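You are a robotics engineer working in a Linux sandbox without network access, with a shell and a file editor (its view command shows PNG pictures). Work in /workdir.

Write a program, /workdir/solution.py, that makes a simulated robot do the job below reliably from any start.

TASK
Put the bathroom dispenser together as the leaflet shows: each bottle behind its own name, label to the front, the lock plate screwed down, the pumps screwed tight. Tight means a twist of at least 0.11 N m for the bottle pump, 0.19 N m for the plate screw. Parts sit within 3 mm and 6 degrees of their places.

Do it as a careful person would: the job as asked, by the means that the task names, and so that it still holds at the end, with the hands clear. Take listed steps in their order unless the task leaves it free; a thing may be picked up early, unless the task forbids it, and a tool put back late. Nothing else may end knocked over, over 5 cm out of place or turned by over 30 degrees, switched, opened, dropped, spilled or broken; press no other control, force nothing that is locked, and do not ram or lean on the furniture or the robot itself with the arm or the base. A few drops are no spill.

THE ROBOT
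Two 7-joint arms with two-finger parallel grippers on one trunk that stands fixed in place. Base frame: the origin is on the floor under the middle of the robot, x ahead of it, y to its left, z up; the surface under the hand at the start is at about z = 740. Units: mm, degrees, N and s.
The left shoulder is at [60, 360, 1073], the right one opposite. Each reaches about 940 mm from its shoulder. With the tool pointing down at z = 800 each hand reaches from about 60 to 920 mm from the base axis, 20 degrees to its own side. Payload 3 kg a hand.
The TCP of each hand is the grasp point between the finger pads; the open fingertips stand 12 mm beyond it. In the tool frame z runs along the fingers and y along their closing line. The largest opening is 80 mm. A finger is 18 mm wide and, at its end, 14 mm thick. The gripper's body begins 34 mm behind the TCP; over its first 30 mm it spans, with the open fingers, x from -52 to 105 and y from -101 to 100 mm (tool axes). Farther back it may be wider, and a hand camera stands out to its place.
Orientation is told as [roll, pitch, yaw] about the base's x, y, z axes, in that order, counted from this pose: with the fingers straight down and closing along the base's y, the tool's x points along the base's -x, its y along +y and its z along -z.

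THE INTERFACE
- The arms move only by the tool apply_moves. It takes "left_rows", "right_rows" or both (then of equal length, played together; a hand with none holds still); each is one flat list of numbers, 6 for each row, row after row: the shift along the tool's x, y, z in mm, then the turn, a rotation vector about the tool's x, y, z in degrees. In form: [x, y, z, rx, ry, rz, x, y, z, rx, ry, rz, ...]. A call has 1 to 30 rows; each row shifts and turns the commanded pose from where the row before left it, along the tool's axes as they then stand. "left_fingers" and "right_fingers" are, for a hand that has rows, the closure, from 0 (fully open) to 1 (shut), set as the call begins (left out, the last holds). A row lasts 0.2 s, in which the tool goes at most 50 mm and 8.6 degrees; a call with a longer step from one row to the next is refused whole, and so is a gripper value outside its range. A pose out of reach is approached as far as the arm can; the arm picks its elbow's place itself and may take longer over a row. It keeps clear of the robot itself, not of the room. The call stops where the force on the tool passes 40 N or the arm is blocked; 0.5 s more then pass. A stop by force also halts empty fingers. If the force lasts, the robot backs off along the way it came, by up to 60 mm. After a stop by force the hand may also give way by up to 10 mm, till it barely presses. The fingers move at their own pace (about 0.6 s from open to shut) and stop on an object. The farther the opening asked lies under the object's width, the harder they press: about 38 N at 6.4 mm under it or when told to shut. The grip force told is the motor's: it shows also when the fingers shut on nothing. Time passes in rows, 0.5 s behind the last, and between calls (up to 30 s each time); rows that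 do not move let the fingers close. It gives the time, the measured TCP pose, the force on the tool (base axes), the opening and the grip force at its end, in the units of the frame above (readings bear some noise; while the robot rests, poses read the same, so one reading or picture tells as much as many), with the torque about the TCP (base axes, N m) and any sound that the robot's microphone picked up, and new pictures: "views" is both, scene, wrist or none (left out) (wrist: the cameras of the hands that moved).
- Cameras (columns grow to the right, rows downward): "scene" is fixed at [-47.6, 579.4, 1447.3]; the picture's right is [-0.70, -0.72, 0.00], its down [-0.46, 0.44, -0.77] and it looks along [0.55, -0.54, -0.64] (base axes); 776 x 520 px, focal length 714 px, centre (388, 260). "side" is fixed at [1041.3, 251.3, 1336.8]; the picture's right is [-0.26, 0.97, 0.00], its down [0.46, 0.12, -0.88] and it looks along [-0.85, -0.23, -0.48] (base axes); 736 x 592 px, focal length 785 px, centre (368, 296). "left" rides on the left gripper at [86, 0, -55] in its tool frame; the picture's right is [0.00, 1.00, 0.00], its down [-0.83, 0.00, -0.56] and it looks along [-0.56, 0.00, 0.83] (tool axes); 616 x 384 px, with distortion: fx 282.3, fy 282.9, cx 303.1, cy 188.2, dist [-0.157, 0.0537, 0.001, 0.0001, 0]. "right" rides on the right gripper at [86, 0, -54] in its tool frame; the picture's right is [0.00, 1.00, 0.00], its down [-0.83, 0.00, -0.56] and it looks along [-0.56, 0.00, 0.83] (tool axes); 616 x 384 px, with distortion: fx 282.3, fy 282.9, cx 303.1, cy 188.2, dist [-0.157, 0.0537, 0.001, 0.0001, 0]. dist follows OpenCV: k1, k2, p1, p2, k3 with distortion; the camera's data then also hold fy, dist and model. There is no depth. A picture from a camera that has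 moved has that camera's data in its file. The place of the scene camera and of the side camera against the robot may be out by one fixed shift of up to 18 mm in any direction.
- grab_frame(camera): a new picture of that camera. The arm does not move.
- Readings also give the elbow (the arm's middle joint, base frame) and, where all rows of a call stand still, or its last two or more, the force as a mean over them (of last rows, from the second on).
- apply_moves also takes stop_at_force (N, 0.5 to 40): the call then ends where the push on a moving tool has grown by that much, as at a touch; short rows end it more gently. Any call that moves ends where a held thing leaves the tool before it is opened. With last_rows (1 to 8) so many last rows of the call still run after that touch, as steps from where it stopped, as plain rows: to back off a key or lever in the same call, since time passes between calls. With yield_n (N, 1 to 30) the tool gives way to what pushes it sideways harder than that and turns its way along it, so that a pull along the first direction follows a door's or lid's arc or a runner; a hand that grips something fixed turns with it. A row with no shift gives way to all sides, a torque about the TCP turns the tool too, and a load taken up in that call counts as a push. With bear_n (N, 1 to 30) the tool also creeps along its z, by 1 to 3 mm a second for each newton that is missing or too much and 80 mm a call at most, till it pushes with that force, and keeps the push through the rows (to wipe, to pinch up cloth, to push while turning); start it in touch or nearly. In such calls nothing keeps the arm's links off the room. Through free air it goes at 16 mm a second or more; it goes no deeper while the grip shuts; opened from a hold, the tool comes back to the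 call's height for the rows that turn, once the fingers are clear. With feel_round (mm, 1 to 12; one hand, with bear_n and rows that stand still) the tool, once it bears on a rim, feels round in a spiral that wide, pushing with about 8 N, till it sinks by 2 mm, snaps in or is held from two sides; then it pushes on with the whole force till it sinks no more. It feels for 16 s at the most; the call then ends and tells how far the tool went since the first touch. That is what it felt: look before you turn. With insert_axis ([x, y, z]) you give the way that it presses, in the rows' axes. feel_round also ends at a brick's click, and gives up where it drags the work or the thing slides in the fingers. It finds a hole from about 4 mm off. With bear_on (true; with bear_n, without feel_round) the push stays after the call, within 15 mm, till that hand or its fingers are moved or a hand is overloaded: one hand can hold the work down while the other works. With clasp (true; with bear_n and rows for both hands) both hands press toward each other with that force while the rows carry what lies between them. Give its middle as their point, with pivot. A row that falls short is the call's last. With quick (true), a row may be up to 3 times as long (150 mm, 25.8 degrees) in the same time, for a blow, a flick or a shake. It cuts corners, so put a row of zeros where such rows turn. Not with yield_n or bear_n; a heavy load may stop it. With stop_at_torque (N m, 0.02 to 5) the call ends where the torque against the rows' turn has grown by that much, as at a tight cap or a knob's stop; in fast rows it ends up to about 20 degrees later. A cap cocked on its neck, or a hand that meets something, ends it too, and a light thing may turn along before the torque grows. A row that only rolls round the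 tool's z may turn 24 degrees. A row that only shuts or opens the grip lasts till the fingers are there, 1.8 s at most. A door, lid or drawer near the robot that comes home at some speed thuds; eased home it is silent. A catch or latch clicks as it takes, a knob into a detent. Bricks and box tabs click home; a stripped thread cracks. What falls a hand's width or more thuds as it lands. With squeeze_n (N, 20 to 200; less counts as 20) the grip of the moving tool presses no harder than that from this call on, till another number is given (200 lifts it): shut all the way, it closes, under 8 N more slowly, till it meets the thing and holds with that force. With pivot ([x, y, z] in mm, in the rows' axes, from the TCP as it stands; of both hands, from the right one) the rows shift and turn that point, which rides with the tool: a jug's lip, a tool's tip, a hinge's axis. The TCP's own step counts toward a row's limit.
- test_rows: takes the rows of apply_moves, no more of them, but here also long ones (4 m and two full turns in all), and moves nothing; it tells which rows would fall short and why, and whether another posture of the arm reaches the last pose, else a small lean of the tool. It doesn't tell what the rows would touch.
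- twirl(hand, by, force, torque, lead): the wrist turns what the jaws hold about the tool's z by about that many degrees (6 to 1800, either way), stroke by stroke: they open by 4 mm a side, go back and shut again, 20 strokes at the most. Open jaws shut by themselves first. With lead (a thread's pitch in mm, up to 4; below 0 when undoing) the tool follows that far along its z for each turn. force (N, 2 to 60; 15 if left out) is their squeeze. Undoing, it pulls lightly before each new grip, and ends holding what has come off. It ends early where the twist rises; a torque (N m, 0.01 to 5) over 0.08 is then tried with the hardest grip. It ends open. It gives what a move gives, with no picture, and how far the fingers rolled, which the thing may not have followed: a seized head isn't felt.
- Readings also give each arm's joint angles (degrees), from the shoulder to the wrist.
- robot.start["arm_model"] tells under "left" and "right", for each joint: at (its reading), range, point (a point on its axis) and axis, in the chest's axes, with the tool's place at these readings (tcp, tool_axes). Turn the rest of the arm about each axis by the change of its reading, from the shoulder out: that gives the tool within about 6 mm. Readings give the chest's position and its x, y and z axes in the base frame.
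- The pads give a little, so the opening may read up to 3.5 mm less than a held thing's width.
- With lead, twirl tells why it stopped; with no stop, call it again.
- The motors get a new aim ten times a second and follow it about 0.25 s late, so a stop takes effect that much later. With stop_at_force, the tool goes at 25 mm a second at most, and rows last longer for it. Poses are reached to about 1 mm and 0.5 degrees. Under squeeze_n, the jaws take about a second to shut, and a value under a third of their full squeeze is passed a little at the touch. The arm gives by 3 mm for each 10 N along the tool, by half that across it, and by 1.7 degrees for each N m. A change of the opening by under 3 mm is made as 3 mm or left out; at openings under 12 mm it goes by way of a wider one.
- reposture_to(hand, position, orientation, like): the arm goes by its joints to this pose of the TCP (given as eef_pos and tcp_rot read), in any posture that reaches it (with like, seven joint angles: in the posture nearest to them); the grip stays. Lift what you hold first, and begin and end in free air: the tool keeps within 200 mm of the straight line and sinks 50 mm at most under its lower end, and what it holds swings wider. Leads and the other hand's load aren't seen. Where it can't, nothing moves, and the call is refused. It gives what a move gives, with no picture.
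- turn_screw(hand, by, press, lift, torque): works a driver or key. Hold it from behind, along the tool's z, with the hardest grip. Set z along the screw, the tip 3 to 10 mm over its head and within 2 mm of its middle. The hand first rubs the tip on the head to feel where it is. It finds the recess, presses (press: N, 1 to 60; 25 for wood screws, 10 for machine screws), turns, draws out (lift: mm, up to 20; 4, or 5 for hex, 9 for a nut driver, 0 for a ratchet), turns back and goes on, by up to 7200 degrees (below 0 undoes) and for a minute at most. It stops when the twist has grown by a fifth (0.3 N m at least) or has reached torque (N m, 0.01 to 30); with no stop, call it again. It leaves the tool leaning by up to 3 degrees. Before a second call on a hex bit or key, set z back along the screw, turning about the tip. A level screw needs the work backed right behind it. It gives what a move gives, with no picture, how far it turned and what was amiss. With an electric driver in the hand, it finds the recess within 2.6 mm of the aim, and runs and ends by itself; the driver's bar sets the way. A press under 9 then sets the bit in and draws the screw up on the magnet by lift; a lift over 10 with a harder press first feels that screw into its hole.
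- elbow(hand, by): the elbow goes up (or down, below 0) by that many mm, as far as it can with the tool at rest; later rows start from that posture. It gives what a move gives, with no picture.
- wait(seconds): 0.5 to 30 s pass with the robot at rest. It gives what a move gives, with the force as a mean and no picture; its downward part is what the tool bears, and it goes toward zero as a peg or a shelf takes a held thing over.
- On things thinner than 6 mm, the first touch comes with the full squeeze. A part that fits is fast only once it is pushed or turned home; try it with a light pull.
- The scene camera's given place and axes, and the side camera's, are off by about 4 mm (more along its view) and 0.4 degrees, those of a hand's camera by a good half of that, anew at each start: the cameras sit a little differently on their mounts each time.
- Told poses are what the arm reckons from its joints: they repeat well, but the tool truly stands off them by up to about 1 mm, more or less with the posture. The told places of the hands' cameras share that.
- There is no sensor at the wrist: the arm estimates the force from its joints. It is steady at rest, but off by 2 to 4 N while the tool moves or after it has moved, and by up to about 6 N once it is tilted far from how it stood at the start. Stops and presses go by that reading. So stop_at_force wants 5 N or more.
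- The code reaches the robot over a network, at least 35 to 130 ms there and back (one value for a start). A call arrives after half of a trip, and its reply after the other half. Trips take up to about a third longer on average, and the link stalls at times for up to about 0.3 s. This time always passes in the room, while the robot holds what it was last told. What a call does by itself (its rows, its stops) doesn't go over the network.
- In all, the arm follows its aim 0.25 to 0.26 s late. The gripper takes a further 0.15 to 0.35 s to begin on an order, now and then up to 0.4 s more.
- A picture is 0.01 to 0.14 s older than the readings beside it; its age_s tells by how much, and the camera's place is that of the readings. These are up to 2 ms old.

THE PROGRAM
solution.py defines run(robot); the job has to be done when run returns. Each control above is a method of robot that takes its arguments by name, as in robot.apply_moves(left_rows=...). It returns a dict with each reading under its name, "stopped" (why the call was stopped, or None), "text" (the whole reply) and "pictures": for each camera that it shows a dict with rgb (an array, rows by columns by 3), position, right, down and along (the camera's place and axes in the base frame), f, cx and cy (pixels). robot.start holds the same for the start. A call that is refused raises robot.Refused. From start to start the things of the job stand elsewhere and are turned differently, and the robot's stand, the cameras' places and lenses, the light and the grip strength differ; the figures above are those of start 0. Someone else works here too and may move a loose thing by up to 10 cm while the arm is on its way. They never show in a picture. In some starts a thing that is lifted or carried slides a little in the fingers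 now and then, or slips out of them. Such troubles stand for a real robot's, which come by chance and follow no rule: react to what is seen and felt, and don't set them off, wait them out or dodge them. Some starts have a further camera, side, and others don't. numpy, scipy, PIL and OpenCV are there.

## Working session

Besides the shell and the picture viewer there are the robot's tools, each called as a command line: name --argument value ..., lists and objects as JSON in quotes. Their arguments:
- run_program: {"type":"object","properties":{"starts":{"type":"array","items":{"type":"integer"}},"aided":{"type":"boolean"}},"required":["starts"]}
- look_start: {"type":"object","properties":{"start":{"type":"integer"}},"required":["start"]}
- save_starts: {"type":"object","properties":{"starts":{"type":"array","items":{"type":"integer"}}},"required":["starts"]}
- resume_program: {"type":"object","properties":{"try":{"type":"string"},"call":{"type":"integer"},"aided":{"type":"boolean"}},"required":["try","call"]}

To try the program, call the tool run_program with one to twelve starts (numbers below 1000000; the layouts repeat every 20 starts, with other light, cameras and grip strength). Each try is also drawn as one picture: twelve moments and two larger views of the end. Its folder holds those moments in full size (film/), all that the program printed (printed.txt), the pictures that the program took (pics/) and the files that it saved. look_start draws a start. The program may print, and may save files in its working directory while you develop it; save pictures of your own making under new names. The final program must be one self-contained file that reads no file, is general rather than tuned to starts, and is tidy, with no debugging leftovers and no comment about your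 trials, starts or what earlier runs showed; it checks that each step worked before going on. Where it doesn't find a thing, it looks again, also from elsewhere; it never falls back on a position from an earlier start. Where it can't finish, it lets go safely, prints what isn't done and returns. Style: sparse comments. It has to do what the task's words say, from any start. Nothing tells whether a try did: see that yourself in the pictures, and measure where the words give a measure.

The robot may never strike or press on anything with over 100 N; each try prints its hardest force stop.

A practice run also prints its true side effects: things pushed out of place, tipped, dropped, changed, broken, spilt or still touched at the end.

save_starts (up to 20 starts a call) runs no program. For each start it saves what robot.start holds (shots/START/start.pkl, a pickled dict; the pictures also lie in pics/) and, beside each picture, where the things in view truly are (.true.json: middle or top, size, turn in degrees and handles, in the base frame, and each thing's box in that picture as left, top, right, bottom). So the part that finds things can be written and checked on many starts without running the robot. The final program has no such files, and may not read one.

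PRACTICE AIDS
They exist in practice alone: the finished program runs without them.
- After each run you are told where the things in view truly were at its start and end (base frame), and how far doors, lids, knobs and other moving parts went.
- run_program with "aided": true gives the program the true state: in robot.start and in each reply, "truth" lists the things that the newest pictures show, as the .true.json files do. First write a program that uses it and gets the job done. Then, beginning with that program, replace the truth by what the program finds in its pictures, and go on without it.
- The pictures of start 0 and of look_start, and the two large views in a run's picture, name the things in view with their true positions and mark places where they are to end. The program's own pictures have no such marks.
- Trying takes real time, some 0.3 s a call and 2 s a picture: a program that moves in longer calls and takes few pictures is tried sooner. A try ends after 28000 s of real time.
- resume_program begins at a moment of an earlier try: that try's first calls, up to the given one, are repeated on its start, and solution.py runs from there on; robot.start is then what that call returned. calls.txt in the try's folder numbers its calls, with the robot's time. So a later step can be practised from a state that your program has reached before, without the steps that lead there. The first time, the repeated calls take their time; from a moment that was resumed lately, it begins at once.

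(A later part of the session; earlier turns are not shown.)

```bash
cd /workdir; cat dev/src/e_hands.py dev/src/f_finder.py
```

```text
# ---------------------------------------------------------------- hands in the scene

ACROSS = 270.0


class Scene:
    """The things on the board, as last seen."""

    def __init__(self):
        self.floor = TABLE_HEIGHT + BOARD_THICKNESS
        self.board = Thing(BOARD, upright((470, 0, self.floor)), "board", False)
        self.things = []
        self.fixtures = self.add(FIXTURES, "stands", self.board)
        self.leaflet = self.add(LEAFLET, "leaflet", self.board)

    def add(self, model, name, carrier=None):
        self.things.append(Thing(model, upright((0, 0, 0)), name, False, carrier))
        return self.things[-1]

    def resting(self, *but):
        return [thing for thing in self.things if thing.found and not thing.held and thing not in but]

    @property
    def ceiling(self):
        tops = [thing.corners[:, 2].max() for thing in self.resting(self.leaflet)]
        return max([self.floor + POCKET_FLOOR + BOTTLE_HEIGHT, *tops]) + 22

    def obstacles(self, *but):
        return Obstacles(self.resting(*but), self.floor)

    def grasps(self, thing):
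        if not thing.lies:
            return thing.model.grasps
        back, along = inverse(thing.pose), spin(Z * heading(thing.R[:, 2]))
        return [Grasp(compose(back, (at_height(thing.at(0, 0, side.station), self.floor + side.height),
                                     along @ spin(Y * lean) @ pointing(half))), side.opening, side.width, i + abs(lean) / 20)
                for i, side in enumerate(thing.model.sides) for lean in side.leans for half in (0, 180)]

    def refit(self, thing, views):
        """Fits a thing in the ways that it can have moved where it is, with no more play than it needs."""
        plays, frame = [FLAT], LEVEL
        if thing.held:
            plays = thing.model.in_hand if views[0].lens is thing.carrier.lens else [IN_OTHER_HAND]
            frame = thing.carrier.pose[1]
        elif thing.lies:
            plays, frame = [thing.model.lying], spin(Z * heading(thing.R[:, 2]))
        start, best = thing.pose, None
        for play in plays:
            thing.pose = start
            match = fit(thing, views, self.resting(), play, frame)
            if best is None or match > best[0] + 0.1:
                best = match, thing.pose
        thing.match, thing.pose = best
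        return thing.match

    def shows(self, thing, views):
        """Whether the views show a thing about where it should be. If so, its pose is refined."""
        before = thing.pose
        if self.refit(thing, views) < GOOD_MATCH:
            thing.pose = before
        return thing.match >= GOOD_MATCH


class Obstacles:
    FAR = 30.0

    def __init__(self, things, floor):
        self.cloud = np.vstack([np.zeros((0, 3))] + [carry(thing.pose, thing.model.cloud) for thing in things])
        self.floor = floor

    def clearance(self, model, pose):
        """The gap round a model at a pose."""
        local = carry(inverse(pose), self.cloud)
        gap = min(self.FAR, carry(pose, model.corners)[:, 2].min() - self.floor)
        for solid in model.solids:
            near = np.all((local > solid.corners.min(0) - gap) & (local < solid.corners.max(0) + gap), axis=1)
            gap = solid.distance(local[near]).min(initial=gap)
            if gap < 0:
                break
        return gap


class Hand(Arm):
    """An arm with its camera and its load, which keeps clear of the scene."""

    def __init__(self, link, name, scene):
        super().__init__(link, name)
        self.scene, self.other = scene, None
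        self.lens = Lens(link.now["pictures"][name], self.pose)
        self.load, self.grasp = None, None

    @property
    def body(self):
        return Thing(gripper(round(self.width)), self.pose)

    def parts(self, tool):
        """The hand and its load with the tool at a pose."""
        load = [Thing(self.load.model, compose(tool, self.load.local))] if self.load else []
        return [Thing(gripper(round(self.width)), tool), *load]

    def above(self, pose, extra=0.0):
        """The pose, raised till hand and load are over everything on the board."""
        lowest = min(part.corners[:, 2].min() for part in self.parts(pose))
        return raised(pose, max(0, self.scene.ceiling + extra - lowest))

    def reach(self, pose, opening=None):
        """Up, across and down to a pose. The way across rises where it nears the leaflet."""
        leaflet = Obstacles([self.scene.leaflet] * self.scene.leaflet.found, self.scene.floor)
        for extra in range(0, 161, 20):
            start, goal = self.above(self.aim, extra), self.above(pose, extra)
            way = self.path(start, goal, self.read("joint angles")[6], 40, 20)[0]
            parts = [part for tool in way for part in self.parts(tool)]
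            if all(part.corners[:, 2].min() > self.scene.ceiling - 8 and leaflet.clearance(part.model, part.pose) > 8
                   for part in parts):
                break
        goals = [start] * (norm(start[0] - self.aim[0]) > 2) + [goal] + [pose] * (norm(goal[0] - pose[0]) > 0.1)
        if opening is not None and abs(opening - self.width) > 3:
            self.go(*goals[:1])
            self.go(*goals[1:] or goals, opening=opening)
        else:
            self.go(*goals)
        self.feel_load()

    def park(self):
        """Makes room for the other hand. A load stays over the board."""
        if self.load:
            spot = self.scene.board.at(-30, self.side * 250, 0)
            pose = self.above((spot, self.aim[1]))
        else:
            pose = vec(400, self.side * 540, 1090), pointing(0)
        if norm(pose[0] - self.aim[0]) > 15:
            self.reach(pose, None if self.load else 80)

    def ease(self, poses, grasps, obstacles):
        """What it costs to come down to each pose, open for its grasp; infinite where that can't be done."""
        tops = [(at_height(p, max(p[2] + 30, self.scene.ceiling + 110)), R) for p, R in poses]
        rooms = self.room(poses + tops).reshape(2, -1).min(0)
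        costs = []
        for (p, R), grasp, room in zip(poses, grasps, rooms):
            gap = Obstacles.FAR if room > 3 and self.side * p[1] > -ACROSS else 0
            for height in (4, 15, 35, 70):
                if gap > 2:
                    gap = min(gap, obstacles.clearance(gripper(grasp.opening), (p + Z * height, R)))
            far = ramp(-self.side * p[1], 0, ACROSS)
            costs.append(far + 1.5 * ramp(-room, -18, -3) + 3 * ramp(-gap, -8, -2) if gap > 2 else np.inf)
        return np.array(costs)

    # looking

    def in_the_way(self, tool):
        moving = {self.other.body: self.other.pose}
        if self.other.load:
            moving[self.other.load] = self.other.load.pose
        if self.load:
            moving[self.load] = compose(tool, self.load.local)
        return moving

    def view(self):
        self.play([STILL], views="wrist")
        return View(self.link.now["pictures"][self.name], self.lens, self.pose, self.width, self.in_the_way(self.pose))

    def viewpoint(self, at, distance, yaw, pitch=0.0, aside=0.0):
        R = pointing(yaw, pitch)
        ray = R @ spin(Y * -25) @ spin(X * aside) @ Z
        p = at - ray * distance - R @ self.lens.mount[0]
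        return p + ray * (self.above((p, R))[0][2] - p[2]) / ray[2], R

    def look_at(self, points, subject=None, unlike=(), facing=None, distances=(200, 290)):
        """A view of the points, from the nearest place that shows most of them from a new side."""
        centre, others = points.mean(0), self.scene.resting()
        leans = [(0, 0), (0, 30), (0, -30)] if self.load else [(0, 0), (18, 0), (-14, 0)]
        poses = [self.viewpoint(centre, distance, yaw, *lean)
                 for distance in distances for yaw in range(0, 360, 30) for lean in leans]
        leaflet = Obstacles([self.scene.leaflet] * self.scene.leaflet.found, self.scene.floor)
        here, wrist = self.aim[0], self.read("joint angles")[6]
        options = []
        for pose, room in zip(poses, self.room(poses)):
            if room > 8 and self.side * pose[0][1] > -ACROSS:
                sight = Sight(self.lens, pose, self.width, self.in_the_way(pose))
                side = unit(sight.eye[0] - centre)
                cost = norm(pose[0] - here) / 3000 + abs(self.wrist_angle(*pose) - wrist) / 2000
                cost += norm(sight.eye[0] - centre) / 1000 + ramp(-room, -28, -8) / 4
                cost += max([ramp(side @ unit(view.eye[0] - centre), 0.7, 1) / 2 for view in unlike], default=0)
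                cost += 0 if facing is None else ramp(-side @ facing, -0.55, -0.2)
                options.append((cost, sight))
        best, chosen = np.inf, None
        for cost, sight in sorted(options, key=lambda option: option[0]):
            if cost < best and all(leaflet.clearance(part.model, part.pose) > 20 for part in self.parts(sight.hand.pose)):
                cost += 1 - sight.sees(points, others, subject).mean()
                if cost < best:
                    best, chosen = cost, sight.hand.pose
        if chosen is None:
            raise Trouble(f"the {self.name} hand can't look there")
        self.reach(chosen)
        return self.view()

    def check(self, thing, view=None):
        """Refines a thing's pose from where the hand is, if it shows from there."""
        view = view or self.view()
        in_view = view.sees(thing.marks, self.scene.resting(), thing).mean() > 0.3
        if in_view and not self.scene.shows(thing, [view]):
            raise Trouble(f"the {thing.name} is not where it was")

    # handling

    def feel_load(self):
        if self.load and self.width < 0.5 * self.grasp.width:
            thing = self.load
            self.leave(None)
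            thing.found = False
            raise Trouble(f"the {thing.name} slipped out of the fingers")

    def close_on(self, thing, grasp):
        wanted = compose(thing.pose, grasp.pose)[0]
        off = self.pose[1].T @ (wanted - self.pose[0])
        width = self.grip(0, thing.model.squeeze)
        if not grasp.width - 4.5 < width < grasp.width + 2:
            self.grip(grasp.opening)
            raise Trouble(f"the {thing.name} was not gripped well")
        p, R = inverse(grasp.pose)
        thing.carrier, thing.local = self, (p + off * (1, 0, 1), R)
        self.load, self.grasp = thing, grasp

    def pick(self, thing, choice):
        def grasp():
            return self.scene.grasps(thing)[choice]

        def grip():
            return compose(thing.pose, grasp().pose)

        drop = thing.corners[:, 2].max() + 24 - grip()[0][2]
        self.reach(self.above(grip()), grasp().opening)
        self.check(thing)
        self.go(raised(grip(), drop))
        self.check(thing)
        self.settle(raised(grip(), drop))
        if self.sink(grip()) and self.pose[0][2] > grip()[0][2] + 1.5:
            raise Trouble(f"the fingers met something on their way to the {thing.name}")
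        self.close_on(thing, grasp())
        self.shift(Z * 20, step=8.0)
        self.go(self.above(self.aim), step=30.0)
        self.feel_load()

    def holding_at(self, pose):
        """The tool's pose that puts the load at this pose."""
        return compose(pose, inverse(self.load.local))

    def easiest(self, seats):
        """The seat that the load is most easily put on."""
        poses = [self.holding_at(seat.pose) for seat in seats]
        costs = self.ease(poses, [self.grasp] * len(poses), self.scene.obstacles())
        if not np.isfinite(costs.min()):
            raise Trouble(f"the {self.name} hand can't put the {self.load.name} in its place")
        return seats[np.argmin(costs + [norm(rotvec_of(R.T @ self.aim[1])) / 1000 for _, R in poses])]

    def hover(self, seat, height):
        """Brings the load over a seat, looking at the load and at what it is to go on."""
        self.other.park()
        self.reach(self.above(self.holding_at(seat.pose)))
        for _ in range(2):
            view = self.view()
            self.check(self.load, view)
            if seat.carrier in self.scene.things:
                self.check(seat.carrier, view)
            self.settle(raised(self.holding_at(seat.pose), height), self.load.local[0])

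    def lower(self, pose, force=8.0):
        """Lowers the load till it rests. Returns how far it stays above the pose."""
        tool = self.holding_at(pose)
        if self.aim[0][2] < tool[0][2] + 5 or not self.sink(raised(tool, 4), force):
            self.sink(raised(tool, -3), force, 1.5)
        self.feel_load()
        return self.load.p[2] - pose[0][2]

    def lower_in(self, pose, slack=2.0):
        """Lowers the load into its place, feeling round for the opening where it stands on a rim."""
        gap, before = self.lower(pose), np.inf
        while slack < gap < before - 2:
            self.play([STILL] * 2, bear_n=6, feel_round=3, insert_axis=(self.aim[1].T @ -Z).tolist())
            before, gap = gap, self.lower((at_height(self.load.p, pose[0][2]), self.load.R))
        if gap > slack:
            raise Trouble(f"the {self.load.name} stays {gap:.0f} mm above its place")

    def leave(self, onto):
        self.load.pass_to(onto)
        self.load = None

    def withdraw(self, opening):
        self.grip(opening)
        self.go(backed(self.aim, 20), step=8.0)
        self.go(self.above(self.aim))

    def put_in(self, seat, height, slack=2.0):
        self.hover(seat, height)
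        self.lower_in(seat.pose, slack)
        self.leave(seat.carrier)
        self.withdraw(self.grasp.opening)


# ---------------------------------------------------------------- finding things

class Finder:
    """Knows the parts of the job, and finds them with the hands' cameras."""

    def __init__(self, link):
        self.scene = scene = Scene()
        self.hands = self.right, self.left = Hand(link, "right", scene), Hand(link, "left", scene)
        self.left.other, self.right.other = self.right, self.left
        self.board = scene.board
        self.holder, self.plate = scene.add(HOLDER, "holder"), scene.add(PLATE, "lock plate")
        self.driver = scene.add(DRIVER, "screwdriver")
        self.bottles = [scene.add(model, f"{name} bottle") for name, model in BOTTLES.items()]
        self.screws = [scene.add(SCREW, "screw") for _ in POSTS]
        self.pumps = [scene.add(PUMP, "pump") for _ in POCKETS]
        self.pocket, self.labelled = {}, set()

    def survey(self):
        for hand in self.hands:
            hand.park()
        self.find_board()
        for hand, zones in ((self.right, [(-220, self.pumps)]),
                            (self.left, [(230, self.bottles), (70, [self.driver, *self.screws])])):
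            self.calibrate(hand)
            views = []
            for y, things in zones:
                centre = self.board.at(0, y, 0)
                views += self.scan(hand, centre)
                for thing in things:
                    thing.pose = upright(centre)
                    self.spot(thing, views, centre, (160, 190))
            for bottle in self.bottles:
                if bottle.found and not bottle.lies and self.scene.refit(bottle, views) > GOOD_MATCH:
                    self.judge_label(bottle, views)
        self.read_tags()

    def overview(self, hand, at):
        hand.other.park()
        hand.reach(hand.viewpoint(at, 470, 0, 22))
        return hand.view()

    def find_board(self):
        for hand, y in ((self.right, -80), (self.left, 120), (self.right, -250), (self.left, -40)):
            centre = vec(480, y, self.scene.floor)
            views = [self.overview(hand, centre)]
            if self.spot(self.board, views, centre, (220, 260)):
                self.scene.fixtures.found = self.scene.leaflet.found = True
                if all(self.spot(thing, views, self.board.p, (150, 340)) for thing in (self.holder, self.plate)):
                    return
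        raise Trouble("the board with the holder and the plate was not found")

    def calibrate(self, hand):
        """Corrects the camera's mount from views of the plate from opposite sides."""
        for _ in range(3):
            views = [self.overview(hand, self.plate.p)]
            if self.scene.refit(self.plate, views) < GOOD_MATCH / 2:
                self.spot(self.plate, views, self.board.p, (150, 340))
            for yaw in (0, -170 * hand.side):
                hand.reach(hand.viewpoint(self.plate.at(20, 0, 10), 240, yaw))
                views.append(hand.view())
            height = self.plate.p[2]
            if fit(self.plate, views, self.scene.resting(), FLAT + vec(0, 0, 5, 0, 0, 0), LEVEL,
                   (8, 6, 4, 3, 2, 2, 2), hand.lens) > GOOD_MATCH:
                rise = (self.plate.p[2] - height) * (1 if hand is self.right else 0.5)
                self.plate.pose = at_height(self.plate.p, height), self.plate.R
                self.scene.floor += rise
                for thing in (self.board, *self.scene.things):
                    if not thing.carrier:
                        thing.pose = thing.p + Z * rise, thing.R
                for thing in (self.board, self.holder):
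                    self.scene.refit(thing, views)
                return
            hand.lens.error = np.zeros(6)
        raise Trouble(f"the {hand.name} camera did not show the plate clearly")

    def read_tags(self):
        """Gives each bottle the pocket whose name tag has its colour."""
        tags = {y: carry(self.holder.pose, NAME_TAG + (-0.5, y, 0)) for y in POCKETS}
        hand = self.looker(self.holder.p)
        views = [hand.look_at(np.vstack(list(tags.values())), self.holder, facing=-self.holder.R[:, 0])]
        share = {(bottle, y): share_of(bottle.model.solids[0].colour, tags[y], views).mean()
                 for bottle in self.bottles for y in POCKETS}
        order = max(itertools.permutations(POCKETS), key=lambda ys: sum(share[pair] for pair in zip(self.bottles, ys)))
        self.pocket = dict(zip(self.bottles, order))

    def looker(self, point):
        """The hand that is to look at a point. The other one makes room."""
        hand = min(self.hands, key=lambda h: norm(point - h.shoulder) + 250 * bool(h.load) + 0.2 * norm(point - h.aim[0]))
        hand.other.park()
        return hand

    def scan(self, hand, centre):
        area = centre + lattice(np.linspace(-120, 120, 5), np.linspace(-100, 100, 5), 15)
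        views = []
        for _ in range(3):
            views.append(hand.look_at(area, unlike=views, distances=(280, 330)))
        return views

    def seats(self, thing):
        """The places made for a thing."""
        if thing in self.pumps:
            seats = [self.board.seat(*at, STAND_HEIGHT + PUMP_STANDING) for at in STANDS]
            return seats + [bottle.seat(0, 0, BOTTLE_HEIGHT + PUMP_LOOSE) for bottle in self.bottles
                            if bottle.carrier is self.holder]
        if thing in self.screws:
            seats = [self.board.seat(*at, BLOCK_HEIGHT + SCREW_HEAD) for at in SCREW_HOLES]
            return seats + [self.plate.seat(0, y, PLATE_THICKNESS + SCREW_LOOSE) for y in POSTS if self.plate.carrier is self.holder]
        if thing in self.bottles:
            return [self.holder.seat(0, y, POCKET_FLOOR) for y in POCKETS]
        return [self.holder.seat(0, 0, POST_HEIGHT)] if thing is self.plate else []

    def spot(self, thing, views, centre, half=(160, 140)):
        """Searches the views for a thing: in its seats, and anywhere on the board. Returns whether it shows."""
        best = GOOD_MATCH, thing.carrier, thing.local
        thing.found = False
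        self.labelled.discard(thing)
        others = [other for other in self.scene.resting() if not other.rides_on(thing)]
        seated = [(seat.carrier, seat.pose) for seat in self.seats(thing) if np.all(np.abs(seat.p - centre)[:2] < half)]
        if thing in self.pumps:
            seated = [(carrier, compose(pose, upright((0, 0, 0), nozzle_yaw(pose, views, others)))) for carrier, pose in seated]
        ranked = zip(*[search(thing.model, stance, views, at_height(centre, self.scene.floor), half, others)
                       for stance in thing.model.stances])
        for guesses in [seated, *([(None, pose) for pose in poses] for poses in ranked)]:
            for thing.carrier, pose in guesses:
                thing.pose = pose
                match = self.scene.refit(thing, views)
                taken = any(other.model is thing.model and norm(other.p - thing.p) < 9 for other in others)
                buried = not thing.carrier and any(other.contains(thing.marks, 3) for other in others)
                if match > best[0] and not taken and not buried:
                    best, thing.found = (match, thing.carrier, thing.local), True
            if best[0] > SURE_MATCH:
                break
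        thing.match, thing.carrier, thing.local = best
        return thing.found

    def confirm(self, thing, hand=None):
        """Looks at a thing where it should be. Returns whether it is there."""
        hand = hand or self.looker(thing.p)
        return self.scene.shows(thing, [hand.look_at(thing.marks, thing)])

    def find(self, thing):
        if thing.found and self.confirm(thing):
            return
        thing.found = False
        zones = sorted((self.board.at(0, y, 0) for y in (-220, 0, 220)), key=lambda zone: norm(zone - thing.p))
        for centre in [at_height(thing.middle, self.scene.floor), *zones]:
            if self.spot(thing, self.scan(self.looker(centre), centre), centre) and self.confirm(thing):
                return
        thing.found = False
        raise Trouble(f"the {thing.name} was not found")

    def faces(self, bottle, views):
        """For each side of a bottle that the views show, how much print it bears."""
        found = {}
        for yaw, view in itertools.product(SIDES, views):
            pose = compose(bottle.pose, upright((0, 0, 0), yaw))
            points = carry(pose, LABEL)
            few = points[::4, ::4].reshape(-1, 3)
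            facing = unit(few.mean(0) - view.eye[0]) @ pose[1][:, 0]
            if facing > 0.3 and view.sees(few, self.scene.resting(), bottle).mean() > 0.9:
                found[yaw] = max(found.get(yaw, 0), lettering(view, points))
        return found

    def judge_label(self, bottle, views):
        """Turns a bottle's frame so that the label is on its -x side, if the views tell. Returns the unseen sides."""
        faces = self.faces(bottle, views)
        unseen = [yaw for yaw in SIDES if yaw not in faces]
        printed = max(faces.values(), default=0) > PRINTED
        if printed or len(unseen) <= 1:
            yaw = max(faces, key=faces.get) if printed or not unseen else unseen[0]
            bottle.pose = compose(bottle.pose, upright((0, 0, 0), yaw))
            self.labelled.add(bottle)
        return unseen

    def look_at_side(self, bottle, yaw):
        pose = compose(bottle.pose, upright((0, 0, 0), yaw))
        points = carry(pose, LABEL[::6, ::6].reshape(-1, 3))
        return self.looker(bottle.p).look_at(points, bottle, facing=-pose[1][:, 0])

    def read_label(self, bottle):
        views, unseen = [], SIDES
        for yaw in sorted(SIDES, key=lambda yaw: abs(wrap(bottle.yaw + yaw - 180))):
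            if bottle not in self.labelled and yaw in unseen:
                views.append(self.look_at_side(bottle, yaw))
                unseen = self.judge_label(bottle, views)
        if bottle not in self.labelled:
            bottle.pose = compose(bottle.pose, upright((0, 0, 0), unseen[0]))
            self.labelled.add(bottle)
```

```bash
cd /workdir; cat dev/src/g_job.py
```

```text
# ---------------------------------------------------------------- moving things

APPROACH = 130.0
Plan = namedtuple("Plan", "cost hand choice")


def room_between(given, taken):
    """The gap between two hands while a thing passes from one grasp to the other."""
    shapes = [Thing(gripper(round(opening)), backed(given.pose, back))
              for opening, back in ((given.width, 0), (given.opening, 0), (given.opening, 40))]
    obstacles = Obstacles(shapes, -np.inf)
    return min(obstacles.clearance(gripper(taken.opening), backed(taken.pose, back)) for back in (0, 30, 60))


class Mover(Finder):
    """Chooses hands and grasps, and takes things up. A purpose tells what it costs to go on with a hand and a grasp."""

    def to_seats(self, thing, seats, only=None):
        obstacles = self.scene.obstacles(thing)

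        def purpose(hand, grasp):
            if only not in (None, hand):
                return np.inf
            return hand.ease([compose(seat.pose, grasp.pose) for seat in seats], [grasp] * len(seats), obstacles).min()

        return purpose

    def to_hands(self, thing, takers):
        def purpose(hand, grasp):
            gap = max(room_between(grasp, end) for end in thing.model.grasps[:6]) if hand.other in takers else 0
            return 3 * ramp(-gap, -12, -4) if gap > 4 else np.inf

        return purpose

    def plan(self, thing, purpose, start=None):
        """The easiest hand and grasp for a purpose, or None."""
        obstacles, grasps, best = self.scene.obstacles(thing), self.scene.grasps(thing), Plan(np.inf, None, None)
        for hand in self.hands:
            if not hand.load:
                costs = hand.ease([compose(start or thing.pose, grasp.pose) for grasp in grasps], grasps, obstacles)
                costs += [grasp.cost for grasp in grasps]
                for choice in np.argsort(costs):
                    if costs[choice] < best.cost:
                        best = min(best, Plan(costs[choice] + purpose(hand, grasps[choice]), hand, choice), key=lambda plan: plan.cost)
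        return best if best.hand else None

    def take(self, thing, plan):
        if not plan:
            raise Trouble(f"no hand can get at the {thing.name}")
        plan.hand.other.park()
        plan.hand.pick(thing, plan.choice)
        return plan.hand

    def free_spots(self, thing):
        """Groups of seats on open parts of the board where a thing can rest as it does now, the nearest first."""
        obstacles = self.scene.obstacles(thing)
        height = thing.p[2] if thing.lies else self.scene.floor - thing.model.corners[:, 2].min()
        spots = [self.board.at(*at) for at in lattice(np.linspace(-90, 90, 4), np.arange(-270, 271, 60), 0)]
        for spot in [thing.p] + sorted(spots, key=lambda spot: norm(spot - thing.p)):
            seats = [Thing(thing.model, (at_height(spot, height), spin(Z * yaw) @ thing.R)) for yaw in range(0, 360, 45)]
            seats = [seat for seat in seats if np.all(np.abs(carry(inverse(self.board.pose), seat.corners)[:, :2]) < (135, 335))
                     and obstacles.clearance(thing.model, raised(seat.pose, 10)) > 8]
            if seats:
                yield seats

    def set_down(self, hand, seats):
        hand.put_in(hand.easiest(seats), 15, 4)

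    def fetch(self, thing, purpose):
        """Takes a thing up for a purpose, first moving it to a better place if need be."""
        self.find(thing)
        plan = self.plan(thing, purpose)
        if not plan and self.plan(thing, lambda hand, grasp: 0):
            for stops in self.free_spots(thing):
                stops = [stop for stop in stops if self.plan(thing, purpose, stop.pose)]
                first = stops and self.plan(thing, self.to_seats(thing, stops))
                if first:
                    self.set_down(self.take(thing, first), stops)
                    self.find(thing)
                    plan = self.plan(thing, purpose)
                    break
        return self.take(thing, plan)

    def meetings(self, thing, grips):
        """Poses of a thing in mid-air for two hands at these poses in its frame, the easiest first."""
        axes = [grips[hand][1][:, 2] for hand in self.hands]
        middle = np.mean([grips[hand][0] for hand in self.hands], axis=0)
        level = Rotation.align_vectors([(0, 1, -1), (0, -1, -1)], axes)[0].as_matrix()
        poses = []
        for x, y, yaw, lean in itertools.product((380, 430, 480), (-60, 0, 60), (0, 25, -25), (0, 15, -15)):
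            R = spin(Z * yaw) @ spin(X * lean) @ level
            pose = vec(x, y, 0) - R @ middle, R
            parts = [Thing(thing.model, pose)] + [Thing(gripper(80), compose(pose, grips[hand])) for hand in self.hands]
            poses.append((pose[0] + Z * (self.scene.ceiling + 10 - min(part.corners[:, 2].min() for part in parts)), R))
        rooms = [hand.room([backed(compose(pose, grips[hand]), back) for pose in poses])
                 for hand in self.hands for back in (0, APPROACH)]
        leaflet = Obstacles([self.scene.leaflet], self.scene.floor)
        for room, pose in sorted(zip(np.min(rooms, axis=0), poses), key=lambda pair: -pair[0]):
            if room > 5 and all(leaflet.clearance(gripper(80), compose(pose, grip)) > 20 for grip in grips.values()):
                yield room, pose

    def hand_over(self, thing, grasps):
        """Passes a held thing to the other hand, which takes it by one of the grasps."""
        giver, taker = thing.carrier, thing.carrier.other
        held = inverse(thing.local)
        options = []
        for grasp in grasps:
            gap = room_between(giver.grasp._replace(pose=held), grasp)
            for room, pose in itertools.islice(self.meetings(thing, {giver: held, taker: grasp.pose}), int(gap > 3)):
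                options.append((min(room, 25) + min(gap, 15) - 5 * grasp.cost, grasp, pose))
        if not options:
            raise Trouble(f"the {thing.name} can't be passed to the {taker.name} hand")
        _, grasp, pose = max(options, key=lambda option: option[0])

        def before(back):
            return backed(compose(thing.pose, grasp.pose), back)

        taker.park()
        giver.reach(giver.holding_at(pose))
        taker.reach(before(APPROACH), grasp.opening)
        for back in (60, 0):
            taker.check(thing)
            if taker.sink(before(back)):
                raise Trouble(f"the fingers met something on their way to the {thing.name}")
        taker.close_on(thing, grasp)
        giver.load = None
        giver.grip(giver.grasp.opening)
        giver.go(backed(giver.aim, APPROACH), step=20.0)
        giver.park()
        taker.feel_load()



# ---------------------------------------------------------------- the job

STROKE = 185.0


def seat_over(points, z):
    """The pose whose y axis runs from the last point to the first."""
    return upright(at_height(np.mean(points, axis=0), z), heading(points[0] - points[-1]) - 90)


class Job(Mover):

    def __init__(self, link):
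        super().__init__(link)
        self.done = set()
        self.screw_in, self.pump_on = {}, {}
        self.driver_home, self.driver_side = None, None

    def seat_bottle(self, bottle):
        seat = self.holder.seat(0, self.pocket[bottle], POCKET_FLOOR)
        if not bottle.held:
            self.find(bottle)
            self.read_label(bottle)
            self.fetch(bottle, self.to_seats(bottle, [seat]))
        hand = bottle.carrier
        hand.other.park()
        if not self.confirm(self.holder, hand):
            self.find(self.holder)
        hand.put_in(seat, POCKET_RIM - POCKET_FLOOR + 10)
        view = self.look_at_side(bottle, 0)
        if not self.scene.shows(bottle, [view]):
            raise Trouble(f"the {bottle.name} does not stand in its pocket")
        bottle.pose = seat.pose
        if self.faces(bottle, [view]).get(0, 1) < PRINTED / 2:
            self.labelled.discard(bottle)
            raise Trouble(f"the {bottle.name} does not show its label")
        self.done.add(bottle)

    def plate_seats(self):
        return [self.holder.seat(0, 0, POST_HEIGHT, yaw=yaw) for yaw in (0, 180)]

    def take_plate(self):
        self.fetch(self.plate, self.to_seats(self.plate, self.plate_seats(), self.right))

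    def measure_tops(self):
        """Locates the holder by its posts. Returns the middles of the necks, in the holder's frame."""
        def tops():
            return ([self.holder.at(0, y, POST_HEIGHT) for y in POSTS],
                    [self.holder.at(0, y, POCKET_FLOOR + BOTTLE_HEIGHT) for y in POCKETS])

        self.find(self.holder)
        hand = self.plate.carrier.other
        hand.other.park()
        view = hand.look_at(np.vstack(tops()), self.holder, distances=(200, 240))
        hand.check(self.holder, view)
        self.holder.pose = seat_over([centre_of(POST_TOP, top, view, "post") for top in tops()[0]], self.holder.p[2])
        return carry(inverse(self.holder.pose), [centre_of(MOUTH, top, view, "neck") for top in tops()[1]])

    def lay_plate(self):
        hand, necks = self.plate.carrier, self.measure_tops()
        log("  necks", *necks)
        seat = hand.easiest(self.plate_seats())
        over_necks = Thing(None, compose(seat_over(necks, POST_HEIGHT), (0 * Z, seat.local[1])), carrier=self.holder)
        height = necks[0][2] - POST_HEIGHT
        hand.hover(over_necks, height + 6)
        for _ in range(3):
            view = hand.view()
            hand.check(self.plate, view)
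            view.moving.clear()
            guess = min(carry(self.holder.pose, necks), key=lambda neck: norm(neck - view.eye[0]))
            error = centre_of(MOUTH, guess, view, "neck") - guess
            self.holder.pose = self.holder.p + error, self.holder.R
            hand.settle(raised(hand.holding_at(over_necks.pose), height + 6), self.plate.local[0])
            if norm(error) < 1.5:
                break
        hand.lower_in(raised(over_necks.pose, height - 10))
        hand.lower_in(seat.pose, 7)
        hand.leave(self.holder)
        hand.withdraw(hand.grasp.opening)
        self.plate.pose = seat.pose
        if not self.confirm(self.plate):
            raise Trouble("the lock plate does not lie on its posts")
        self.done.add(self.plate)

    def spare(self, things, used, near):
        """The handiest of the things that are not used up."""
        return min((thing for thing in things if thing not in used.values()),
                   key=lambda thing: (not thing.held, not thing.found, thing.lies, norm(thing.p - near)))

    def set_screw(self, screw, y):
        """Stands a screw in a post. Returns the hand, which still holds it."""
        seats = [self.plate.seat(0, y, PLATE_THICKNESS + SCREW_LOOSE, yaw=yaw) for yaw in range(0, 360, 30)]
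        hand = screw.carrier if screw.held else self.fetch(screw, self.to_seats(screw, seats))
        seat, height = hand.easiest(seats), SCREW_LENGTH - SCREW_LOOSE + 5
        hand.hover(seat, height)
        for _ in range(3):
            view = hand.view()
            hand.check(screw, view)
            guess = self.plate.at(0, y, PLATE_THICKNESS)
            error = centre_of(HOLE, guess, view, "screw hole") - guess
            self.plate.pose = self.plate.p + error, self.plate.R
            hand.settle(raised(hand.holding_at(seat.pose), height), screw.local[0], 0.3)
            if norm(error) < 1:
                break
        hand.lower_in(seat.pose, 1.3)
        return hand

    def start_screw(self, y):
        """Runs a screw down with the fingers. One that lies is first stood up in the post that a level hand gets at."""
        screw = self.spare(self.screws, self.screw_in, self.plate.at(0, y, 0))
        if not screw.held:
            self.find(screw)
        upending = screw.crosswise if screw.held else screw.lies
        hand = self.set_screw(screw, max(POSTS) if upending else y)
        hand.leave(self.plate)
        if not upending:
            hand.press(4); st(hand, "pressed")
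            for _ in range(2):
                hand.twirl(1130, SCREW_PITCH); st(hand, "twirled")
            hand.go(backed(hand.aim, 10), step=8.0)
            hand.grip(0)
            head = self.plate.at(0, y, PLATE_THICKNESS + SCREW_HEAD)
            hand.sink((head + Z * (FINGERTIP - 2), hand.aim[1]), 6, 2.0)
            proud = hand.press(4) - FINGERTIP - head[2]; log("proud", proud)
            screw.pose = upright(head + Z * max(proud, 0))
            if proud > 2.5:
                raise Trouble("the screw does not go down")
            self.screw_in[y] = screw
        hand.withdraw(hand.grasp.opening)

    def stroke_start(self, hand, screw):
        """The yaw from which the wrist can turn a whole stroke clockwise."""
        return hand.yaw_for(screw.p, hand.WRIST_MID) + STROKE / 2

    def driving_room(self, hand, screw):
        start = self.stroke_start(hand, screw)
        return hand.room([(screw.p + Z * 220, pointing(start - turn)) for turn in np.linspace(0, STROKE, 4)]).min()

    def take_driver(self, screw):
        """Brings the screwdriver end-on into a hand that can turn the screw."""
        rooms = {hand: min(self.driving_room(hand, screw) for screw in self.screws if screw not in self.done) for hand in self.hands}
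        users = [hand for hand in self.hands if rooms[hand] > 10] or [max(self.hands, key=lambda h: self.driving_room(h, screw))]
        log("rooms", list(rooms.values()))
        if self.driver.held and (self.driver.carrier.other if self.driver.crosswise else self.driver.carrier) not in users:
            self.return_driver()
        if not self.driver.held:
            self.find(self.driver)
            self.driver_home = self.driver_home or Thing(None, self.driver.pose)
            self.driver_side = self.fetch(self.driver, self.to_hands(self.driver, users)).grasp
        if self.driver.crosswise:
            self.hand_over(self.driver, DRIVER.grasps)
        return self.driver.carrier

    def return_driver(self):
        if not self.driver.held:
            self.fetch(self.driver, self.to_seats(self.driver, [self.driver_home]))
        if not self.driver.crosswise:
            self.hand_over(self.driver, [self.driver_side])
        self.driver.carrier.put_in(self.driver_home, 15, 4)
        if not self.confirm(self.driver):
            raise Trouble("the screwdriver does not lie where it was put")
        self.driver_home = None

    def tighten_screw(self, y):
        screw, driver = self.screw_in[y], self.driver
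        hand = self.take_driver(screw)
        start = pointing(self.stroke_start(hand, screw))

        def tip():
            return carry(driver.local, DRIVER_TIP)

        def over(height):
            R = spin(swing_between(start @ driver.local[1][:, 2], -Z)) @ start
            return self.plate.at(0, y, PLATE_THICKNESS + SCREW_HEAD + height) - R @ tip(), R

        hand.other.park()
        hand.reach(over(14))
        for stroke in range(6):
            view = hand.view()
            hand.check(driver, view)
            hand.check(self.plate, view)
            hand.settle(over(4), tip(), 0.3)
            hand.press(9, 5)
            head = self.plate.at(0, y, PLATE_THICKNESS + SCREW_HEAD)
            log("   down", driver.at(*DRIVER_TIP) - head, tip(), hand.read("torque")[2])
            rows = [[0, 0, 0, *driver.local[1][:, 2] * STROKE / 30]] * 30
            stopped = hand.play(rows, pivot=tip(), bear_n=9, stop_at_torque=0.45)
            hand.press(9)
            twist = hand.read("torque")[2]
            log("   turned", driver.at(*DRIVER_TIP) - head, vs_truth(screw)); st(hand)
            hand.play([[0, 0, -12, 0, 0, 0], STILL, STILL]); st(hand, "lifted")
            if stopped and twist - hand.read("torque")[2] > 0.3:
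                self.done.add(screw)
                return hand.go(hand.above(hand.aim))
            hand.go(over(14))
        raise Trouble("the screw does not get tight")

    def set_pump(self, bottle):
        seat = bottle.seat(0, 0, BOTTLE_HEIGHT + PUMP_LOOSE)
        pump = self.spare(self.pumps, self.pump_on, bottle.p)
        purpose = self.to_seats(pump, [seat])
        if not pump.held:
            self.find(pump)
            takers = [hand for hand in self.hands if np.isfinite(purpose(hand, PUMP.grasps[0]))]
            self.fetch(pump, self.to_hands(pump, takers) if pump.lies else purpose)
        if pump.crosswise:
            self.hand_over(pump, PUMP.grasps[:6])
        pump.carrier.put_in(seat, PUMP_TUBE - PUMP_LOOSE + 10, 2.5)
        self.pump_on[bottle] = pump

    def tighten_pump(self, bottle):
        pump = self.pump_on[bottle]
        hand = min(self.hands, key=lambda hand: norm(bottle.p - hand.shoulder) + 0.3 * norm(bottle.p - hand.aim[0]))
        start = pointing(self.holder.yaw + 180 * (hand is self.right))
        hand.other.park()
        hand.reach((pump.p + Z * 55, start), 50)
        hand.check(pump)
        for stroke in range(4):
            hand.settle((pump.p + Z * 50, start))
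            if hand.sink((pump.p, start), step=8.0):
                raise Trouble("the fingers met something on their way to the pump")
            hand.grip(0, 30)
            top = hand.press(4, 2); st(hand, "begin")
            hand.roll(180 + 25 * (stroke == 3), bear_n=4)
            sunk = top - hand.press(4); st(hand, "stroke %.1f" % sunk)
            pump.pose = pump.p - Z * PUMP_PITCH / 2, spin(Z * 180) @ pump.R
            hand.grip(50)
            hand.play([STILL] * 2); st(hand, "open")
            hand.go((pump.p + Z * 50, hand.aim[1]), step=20.0)
            if stroke < 3:
                hand.roll(-180)
        hand.go(hand.above(hand.aim))
        self.confirm(pump)
        self.done.add(pump)

    def pending(self):
        """The steps that are still to do, in their order. The plate is taken before the middle bottle hems it in."""
        first, middle, last = sorted(self.bottles, key=self.pocket.get)
        for bottle in (first, last, middle):
            if bottle is middle and self.plate not in self.done and not self.plate.held:
                yield "take the lock plate", self.take_plate
            if bottle not in self.done:
                yield f"seat the {bottle.name}", partial(self.seat_bottle, bottle)
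        if self.plate not in self.done:
            yield "lay the lock plate", self.lay_plate
        for side, y in zip(("right", "left"), sorted(POSTS)):
            if y not in self.screw_in:
                yield f"put in the {side} screw", partial(self.start_screw, y)
        for side, y in zip(("right", "left"), sorted(POSTS)):
            if self.screw_in.get(y) not in self.done:
                yield f"tighten the {side} screw", partial(self.tighten_screw, y)
        if self.driver_home:
            yield "put the screwdriver back", self.return_driver
        for bottle in (first, middle, last):
            if bottle not in self.pump_on:
                yield f"put a pump on the {bottle.name}", partial(self.set_pump, bottle)
            if self.pump_on.get(bottle) not in self.done:
                yield f"tighten the pump on the {bottle.name}", partial(self.tighten_pump, bottle)

    def recover(self):
        for hand in self.hands:
            if hand.load and hand.width < 0.5 * hand.grasp.width:
                hand.load.found = False
                hand.leave(None)
            if not hand.load:
                hand.grip(min(80, hand.width + 18))
            hand.go(backed(hand.aim, 20), step=8.0)
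            hand.go(hand.above(hand.aim), step=15.0)

    def assemble(self):
        if not self.pocket:
            self.survey()
        tries = Counter()
        while True:
            name, step = next(self.pending(), (None, None))
            if not step or tries[name] == 4:
                break
            tries[name] += 1
            checkpoint(self, name)
            try:
                step()
            except Trouble as trouble:
                print(f"Trying again: {trouble}.")
                self.recover()
        for hand in self.hands:
            hand.park()
```

```bash
cd /workdir; cat dev/src/dbg.py dev/e14.py dev/e18.py dev/mock.py; ls runs | tail -30
```

```text
import pickle, builtins, time as _time, os, traceback
np.set_printoptions(suppress=True, precision=1, linewidth=220)
_print = builtins.print
DBG = dict(link=None, truth={}, n=0, job=None, quiet=0)
def log(*a):
    with open("log.txt", "a") as f: _print("%4.0f" % DBG["t"] if "t" in DBG else "", *a, file=f)
def print(*a):
    log("PRINT", *a); _print(*a)
_call = Link.call
def _logged(self, control, **a):
    DBG["link"] = self; DBG["calls"] = DBG.get("calls", 0) + 1
    r = _call(self, control, **a); DBG["t"] = r["time"]
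    for l in r["text"].split("\n"):
        if l and not l.startswith(("time", "left_", "right_", "chest", "left joints", "right joints", "stops so far")) and "picture" not in l: log("   >>", l[:130])
    if r.get("pictures") and r.get("truth"): DBG["truth"] = r["truth"]
    return r
Link.call = _logged
TNAME = {"board": "board", "holder": "holder", "lock plate": "lock plate", "screwdriver": "driver", "screw": "plate screw", "pump": "pump"}
def vs_truth(t):
    key = TNAME.get(t.name, t.name.split()[0])
    c = t.middle if t.name != "board" else t.p
    T = [q for q in DBG["truth"] if key in q["name"]]
    if not T: return ""
    q = min(T, key=lambda q: norm(vec(*q["centre"]) - c)); e = c - q["centre"]
    if t.name == "board": e[2] = 0
    return "| err %5.1f %5.1f %5.1f tyaw %d tilt %d" % (*e, wrap(q["yaw"] + 90), q["tilt"])
def tilt_of(t): return np.degrees(np.arccos(np.clip(t.R[2, 2], -1, 1)))
_fit = fit
def fit(thing, views, *a, **k):
    p0, R0 = thing.pose
    m = _fit(thing, views, *a, **k)
    log("  fit %-10s m%.2f v%s" % (thing.name[:10], m, ",".join(str(getattr(v, "n", "?")) for v in views)), thing.p, "yaw %.1f tilt %.1f" % (heading(thing.R[:, 2]) if thing.lies else thing.yaw, tilt_of(thing)), "d", thing.p - p0, "%.1f" % norm(rotvec_of(thing.R @ R0.T)), "HELD" if thing.held else "", vs_truth(thing))
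    with open("fits.pkl", "ab") as f: pickle.dump(dict(views=[v.n for v in views], name=thing.name, before=(p0, R0), after=thing.pose, match=m, held=thing.carrier.name if thing.held else None, error=views[0].lens.error, t=DBG.get("t"),
        others=[(o.name, o.pose) for o in DBG["job"].scene.resting(thing)], truth=DBG["truth"]), f)
    return m
_view = Hand.view
def _v(self):
    v = _view(self); DBG["n"] += 1; v.n = DBG["n"]; pic = dict(self.link.now["pictures"][self.name])
    cv2.imwrite("v%03d.png" % v.n, pic.pop("rgb")[:, :, ::-1])
    pickle.dump(dict(pic=pic, arm=self.name, tool=self.pose, width=self.width, mount=self.lens.mount, wood=self.lens.wood, error=self.lens.error, truth=self.link.now.get("truth"), other=(self.other.pose, self.other.width),
        loads=[(h.load.name, h.load.pose) for h in (self, self.other) if h.load]), open("v%03d.pkl" % v.n, "wb"))
    log(" view", v.n, self.name, self.pose[0], self.read("tcp_rot"), "q", np.round(self.read("joint angles")).astype(int), "elb", np.round(self.read("elbow")).astype(int))
    return v
Hand.view = _v
def st(arm, tag=""):
    log(tag, arm.name[0], arm.pose[0], arm.read("tcp_rot"), "F", arm.read("wrist_force"), "Tz", arm.read("torque")[2], "w", arm.width)
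def traced(cls, *names, state=False):
    for name in names:
        def wrap_(f, name=name):
            def g(self, *a, **k):
                if not state: log("#", name, *[getattr(x, "name", "") for x in a], "call", DBG.get("calls"))
                r = f(self, *a, **k)
                if state: st(self, "  %s -> %s" % (name, np.round(r, 1) if isinstance(r, float) else r))
                return r
            return g
        if hasattr(cls, name): setattr(cls, name, wrap_(getattr(cls, name)))
_init = Finder.__init__
def _i(self, link):
    DBG["job"] = self; _init(self, link)
Finder.__init__ = _i
_faces = Finder.faces
def _f(self, b, views):
    r = _faces(self, b, views); log("  faces", b.name, "yaw %.0f" % b.yaw, {k: round(v, 2) for k, v in r.items()}, vs_truth(b)); return r
Finder.faces = _f
traced(Finder, "survey", "calibrate", "find", "spot", "read_label", "read_tags")
traced(Hand, "pick", "hover", "withdraw")
traced(Hand, "close_on", "lower", state=True)
traced(Arm, "sink", "settle", state=True)
traced(Mover, "hand_over", "set_down", "fetch")
traced(Job, "seat_bottle", "lay_plate", "take_plate", "take_driver", "return_driver", "start_screw", "tighten_screw", "set_pump", "tighten_pump")
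_plan = Mover.plan
def _p(self, thing, *a, **k):
    t0 = _time.process_time(); r = _plan(self, thing, *a, **k)
    log("  plan", thing.name, r and ("%.2f" % r.cost, r.hand.name, r.choice, "yaw %.0f" % swing_twist(compose(thing.pose, self.scene.grasps(thing)[r.choice].pose)[1])[1]), "%.1fs" % (_time.process_time() - t0)); return r
Mover.plan = _p

import io, base64
def _shared():
    d = {k: v for k, v in globals().items() if isinstance(v, (type, Model)) and getattr(v, "__module__", None) == Job.__module__ or isinstance(v, Model)}
    d.update({"B" + k: v for k, v in BOTTLES.items()}); return d
def checkpoint(job, name):
    log("=====", name, "call", DBG.get("calls"))
    ids = {id(v): k for k, v in _shared().items()}; link = job.left.link; ids[id(link.robot)] = "robot"; ids[id(link.now)] = "now"
    class P(pickle.Pickler):
        def persistent_id(self, o): return ids.get(id(o))
    with open("state%03d.pkl" % DBG["calls"], "wb") as f: P(f).dump((job, DBG["n"], DBG["calls"]))
def restore(robot, blob):
    d = dict(_shared(), robot=robot, now=robot.start)
    class U(pickle.Unpickler):
        def persistent_load(self, k): return d[k]
    job, DBG["n"], DBG["calls"] = U(io.BytesIO(base64.b64decode(blob))).load(); DBG["job"] = job
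    return job
STATE = None
def make_job(robot):
    return restore(robot, STATE) if STATE else Job(Link(robot))
def run(robot):
    job = make_job(robot)
    try:
        job.assemble()
    except Exception:
        log(traceback.format_exc()); _print(traceback.format_exc()[-200:])
def run(robot):
    job = make_job(robot); driver = job.driver
    for y in (-122.0, 122.0):
        screw = job.screw_in[y]; hand = job.take_driver(screw); start = pointing(job.stroke_start(hand, screw))
        tip = lambda: carry(driver.local, DRIVER_TIP)
        def over(height):
            R = spin(swing_between(start @ driver.local[1][:, 2], -Z)) @ start
            return job.plate.at(0, y, 9 + height) - R @ tip(), R
        def say(tag):
            log("@", tag, driver.at(*DRIVER_TIP) - job.plate.at(0, y, 9), "yaw %.1f" % swing_twist(hand.pose[1])[1], "Tz", hand.read("torque")[2], "F", hand.read("wrist_force"))
        def yaw():
            hand.view(); log("@   screw", vs_truth(screw))
        hand.other.park(); hand.reach(over(14))
        for stroke in range(6):
            view = hand.view(); hand.check(driver, view); hand.check(job.plate, view)
            hand.settle(over(4), tip(), 0.3); hand.press(9, 5); say("down")
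            axis = driver.local[1][:, 2]
            stopped = hand.play([[0, 0, 0, *axis * STROKE / 30]] * 30, pivot=tip(), bear_n=9, stop_at_torque=0.35); say("turn %s" % bool(stopped))
            if stopped:
                yaw(); say("rest")
                for k in range(5):
                    hand.play([[0, 0, 0, *axis * 3]] + [STILL] * 2, pivot=tip(), bear_n=9); say("step"); 
                yaw()
            hand.play([[0, 0, -12, 0, 0, 0], STILL, STILL]); say("lift")
            hand.go(over(14))
            if stopped: break
# dry run without physics or pictures: checks reach and clearance of the planned moves
exec(open('/workdir/dev/lab.py').read())
import json, traceback
CENTRES={0:(428,50),1:(428,-100),2:(378,-100),3:(378,-50),4:(378,0),5:(478,0),6:(478,50),7:(428,-100),8:(478,-50),9:(528,-100),10:(428,-50),11:(478,-100),12:(428,-100),13:(478,-100),14:(478,-150),15:(478,0),16:(478,-50),17:(578,0),18:(528,-150),19:(528,-150)}
def log(*a): pass
def st(*a): pass
def checkpoint(*a): pass
def vs_truth(t): return ''
NOTES=[]; CUR=dict(step='')
class Mock:
    class Refused(Exception): pass
    def __init__(s,n):
        s.start=pickle.load(open(f'/workdir/shots/{n}/start.pkl','rb')); s.now=dict(s.start); s.job=None; s.width={}; s.strokes=0; s.seen={}
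    def note(s,key,value):
        key=(CUR['step'],key)
        if value<s.seen.get(key,(1e9,))[0]: s.seen[key]=(value,)
    def reposture_to(s,hand,position,orientation,like):
        s.now.update({hand+'_eef_pos':position,hand+'_tcp_rot':orientation,hand+'_joint angles':like,'stopped':None}); return dict(s.now)
    def twirl(s,hand,by,force,lead):
        p=s.now[hand+'_eef_pos']; s.now[hand+'_eef_pos']=[p[0],p[1],p[2]-lead*by/360]; return dict(s.now)
    def apply_moves(s,**a):
        h=s.job.left if 'left_rows' in a else s.job.right; n=h.name; rows=np.reshape(a[n+'_rows'],(-1,6)); p,R=h.pose; pivot=vec(*a.get('pivot',(0,0,0)))
        q=np.array([s.now[n+'_joint angles']]); text=''
        if n+'_fingers' in a: s.now[n+'_width']=80*(1-a[n+'_fingers']) if a[n+'_fingers']<1 else s.width.get(n,0)
        obs=[(t,Obstacles([t],-1e9)) for t in s.job.scene.resting()]+[(Thing(None,None,'floor'),Obstacles([],s.job.scene.floor))]
        other=Obstacles([h.other.body],-1e9)
        for r in rows:
            if not r.any(): continue
            if norm(r[:3])>50 or (norm(r[3:])>8.6 and (norm(r[3:5])>0 or abs(r[5])>24)): raise s.Refused('row too long %s'%r)
            T=R@spin(r[3:]); p,R=p+R@(r[:3]+pivot)-T@pivot,T
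            seed=np.array([h.seed(p,R)]); seed[0,6]=h.wrist_angle(p,R,q[0,6])
            Q,room,elb=h.chain.solve(np.array([p,p]),np.array([R,R]),np.vstack([seed,q]),15)
            k=0 if room[0]>5 and abs(Q[0]-q[0]).max()<40 else 1 if room[1]>=0 else 0
            q=Q[k:k+1]
            if room.max()<2: s.note(n+' reach',room.max())
            for part in h.parts((p,R)):
                for t,o in obs:
                    if t.name=='floor' or norm(t.middle-part.p)<420:
                        g=o.clearance(part.model,part.pose) if part.model is not (h.load and h.load.model) or 'stop_at_force' not in a else 9
                        if g<0 and t is not CUR.get('target'): s.note('%s %s hits %s'%(n,'load' if h.load and part.model is h.load.model else 'hand',t.name),g)
            g=other.clearance(gripper(round(h.width)),(p,R))
            if g<25: s.note('hands near',g)
        stopped=None
        if 'stop_at_torque' in a: s.strokes+=1; stopped='torque' if s.strokes%2==0 else None
        s.now.update({n+'_eef_pos':p.tolist(),n+'_tcp_rot':Rotation.from_matrix(R@DOWN).as_euler('xyz',degrees=True).tolist(),n+'_joint angles':q[0].tolist(),'stopped':stopped,'text':text,n+'_torque':[0,0,0.5*('bear_n' in a)]})
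        return dict(s.now)
Hand.view=lambda self: Sight(self.lens,self.pose,self.width,self.in_the_way(self.pose))
def _refit(self,t,v): t.match=1; return 1
Scene.refit=_refit
centre_of=lambda m,g,v,n: g
Finder.faces=lambda self,b,v:{0:1}
_close=Hand.close_on
def _c(self,t,g): self.link.robot.width[self.name]=g.width; return _close(self,t,g)
Hand.close_on=_c
_lower=Hand.lower
def _l(self,pose,*a):
    self.sink(self.holding_at(pose)); return 0.0
Hand.lower=_l
for name in 'seat_bottle take_plate lay_plate start_screw take_driver return_driver tighten_screw set_pump tighten_pump hand_over'.split():
    def w(f,name=name):
        def g(self,*a):
            old=CUR['step']; CUR['step']=name
            r=f(self,*a); CUR['step']=old; return r
        return g
    if hasattr(Job,name): setattr(Job,name,w(getattr(Job,name)))
_take=Mover.take
def _t(self,t,plan):
    CUR['target']=t
    if plan: NOTES.append('%s:%s%.1f'%(t.name[:6],plan.hand.name[0],plan.cost))
    return _take(self,t,plan)
Mover.take=_t
def setup(n,rng):
    m=Mock(n); job=Job(Link(m)); m.job=job; B=vec(*CENTRES[n],750); T={}
    for f in glob.glob(f'/workdir/shots/{n}/pics/*.true.json'):
        J=json.load(open(f))
        for t in (J if isinstance(J,list) else J['things']): T[t['name'],tuple(t['centre'])]=t
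    def survey():
        for h in job.hands: h.park()
        job.board.pose=upright(B); job.holder.pose=upright(B+(85,0,0)); job.plate.pose=upright(B+(-20,0,12)); job.driver.pose=(B+(-100,42,16.8),spin(Z*-90)@spin(Y*92.8))
        for b,at,y in zip(job.bottles,((-75,300),(70,290),(-10,205)),POCKETS):
            t=[t for (k,_),t in T.items() if k.startswith(b.name[:5]) and 'bottle' in k]
            b.pose=upright(at_height(t[0]['centre'],750) if t else B+(*at,0),(t[0]['yaw']+90 if t and not os.environ.get('RND') else rng.uniform(0,360))); job.pocket[b]=y; job.labelled.add(b)
        ly=[t for (k,_),t in T.items() if 'screw' in k and 'driver' not in k and t['tilt']>30]
        for s,at in zip(job.screws,SCREW_HOLES): s.pose=upright(B+(*at,20)); s.pass_to(job.board)
        for s,t in zip(job.screws[::-1],ly): s.carrier=None; s.pose=(at_height(t['centre'],755.2),spin(Z*rng.uniform(0,360))@spin(Y*78))
        for s,at in zip(job.pumps,STANDS): s.pose=upright(B+(*at,113)); s.pass_to(job.board)
        for t in job.scene.things+[job.board]: t.found=True
    job.survey=survey
    return m,job
if __name__=='__main__':
  for n in map(int,sys.argv[1:]):
    m,job=setup(n,np.random.default_rng(n+int(os.environ.get('RND',0)))); NOTES.clear(); t0=time.time()
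    try: job.assemble()
    except Exception as e: print('   EXC',traceback.format_exc()[-400:] if not isinstance(e,Trouble) else e)
    print('L%d %s %.0fs'%(n,CENTRES[n],time.time()-t0),' '.join(NOTES))
    print('    ','; '.join('%s: %s %.0f'%(*k,v[0]) for k,v in m.seen.items()),flush=True)
018_start27
018_start28
018_start31
018_start32
018_start33
018_start34
018_start35
018_start38
018_start39
019_start20
019_start24
019_start30
020_start21
020_start22
020_start23
020_start26
021_start21
021_start25
021_start26
021_start29
022_start25
023_start25
023_start26
024_start37
025_start25
025_start26
026_start25
026_start26
027_start25
028_start26
```

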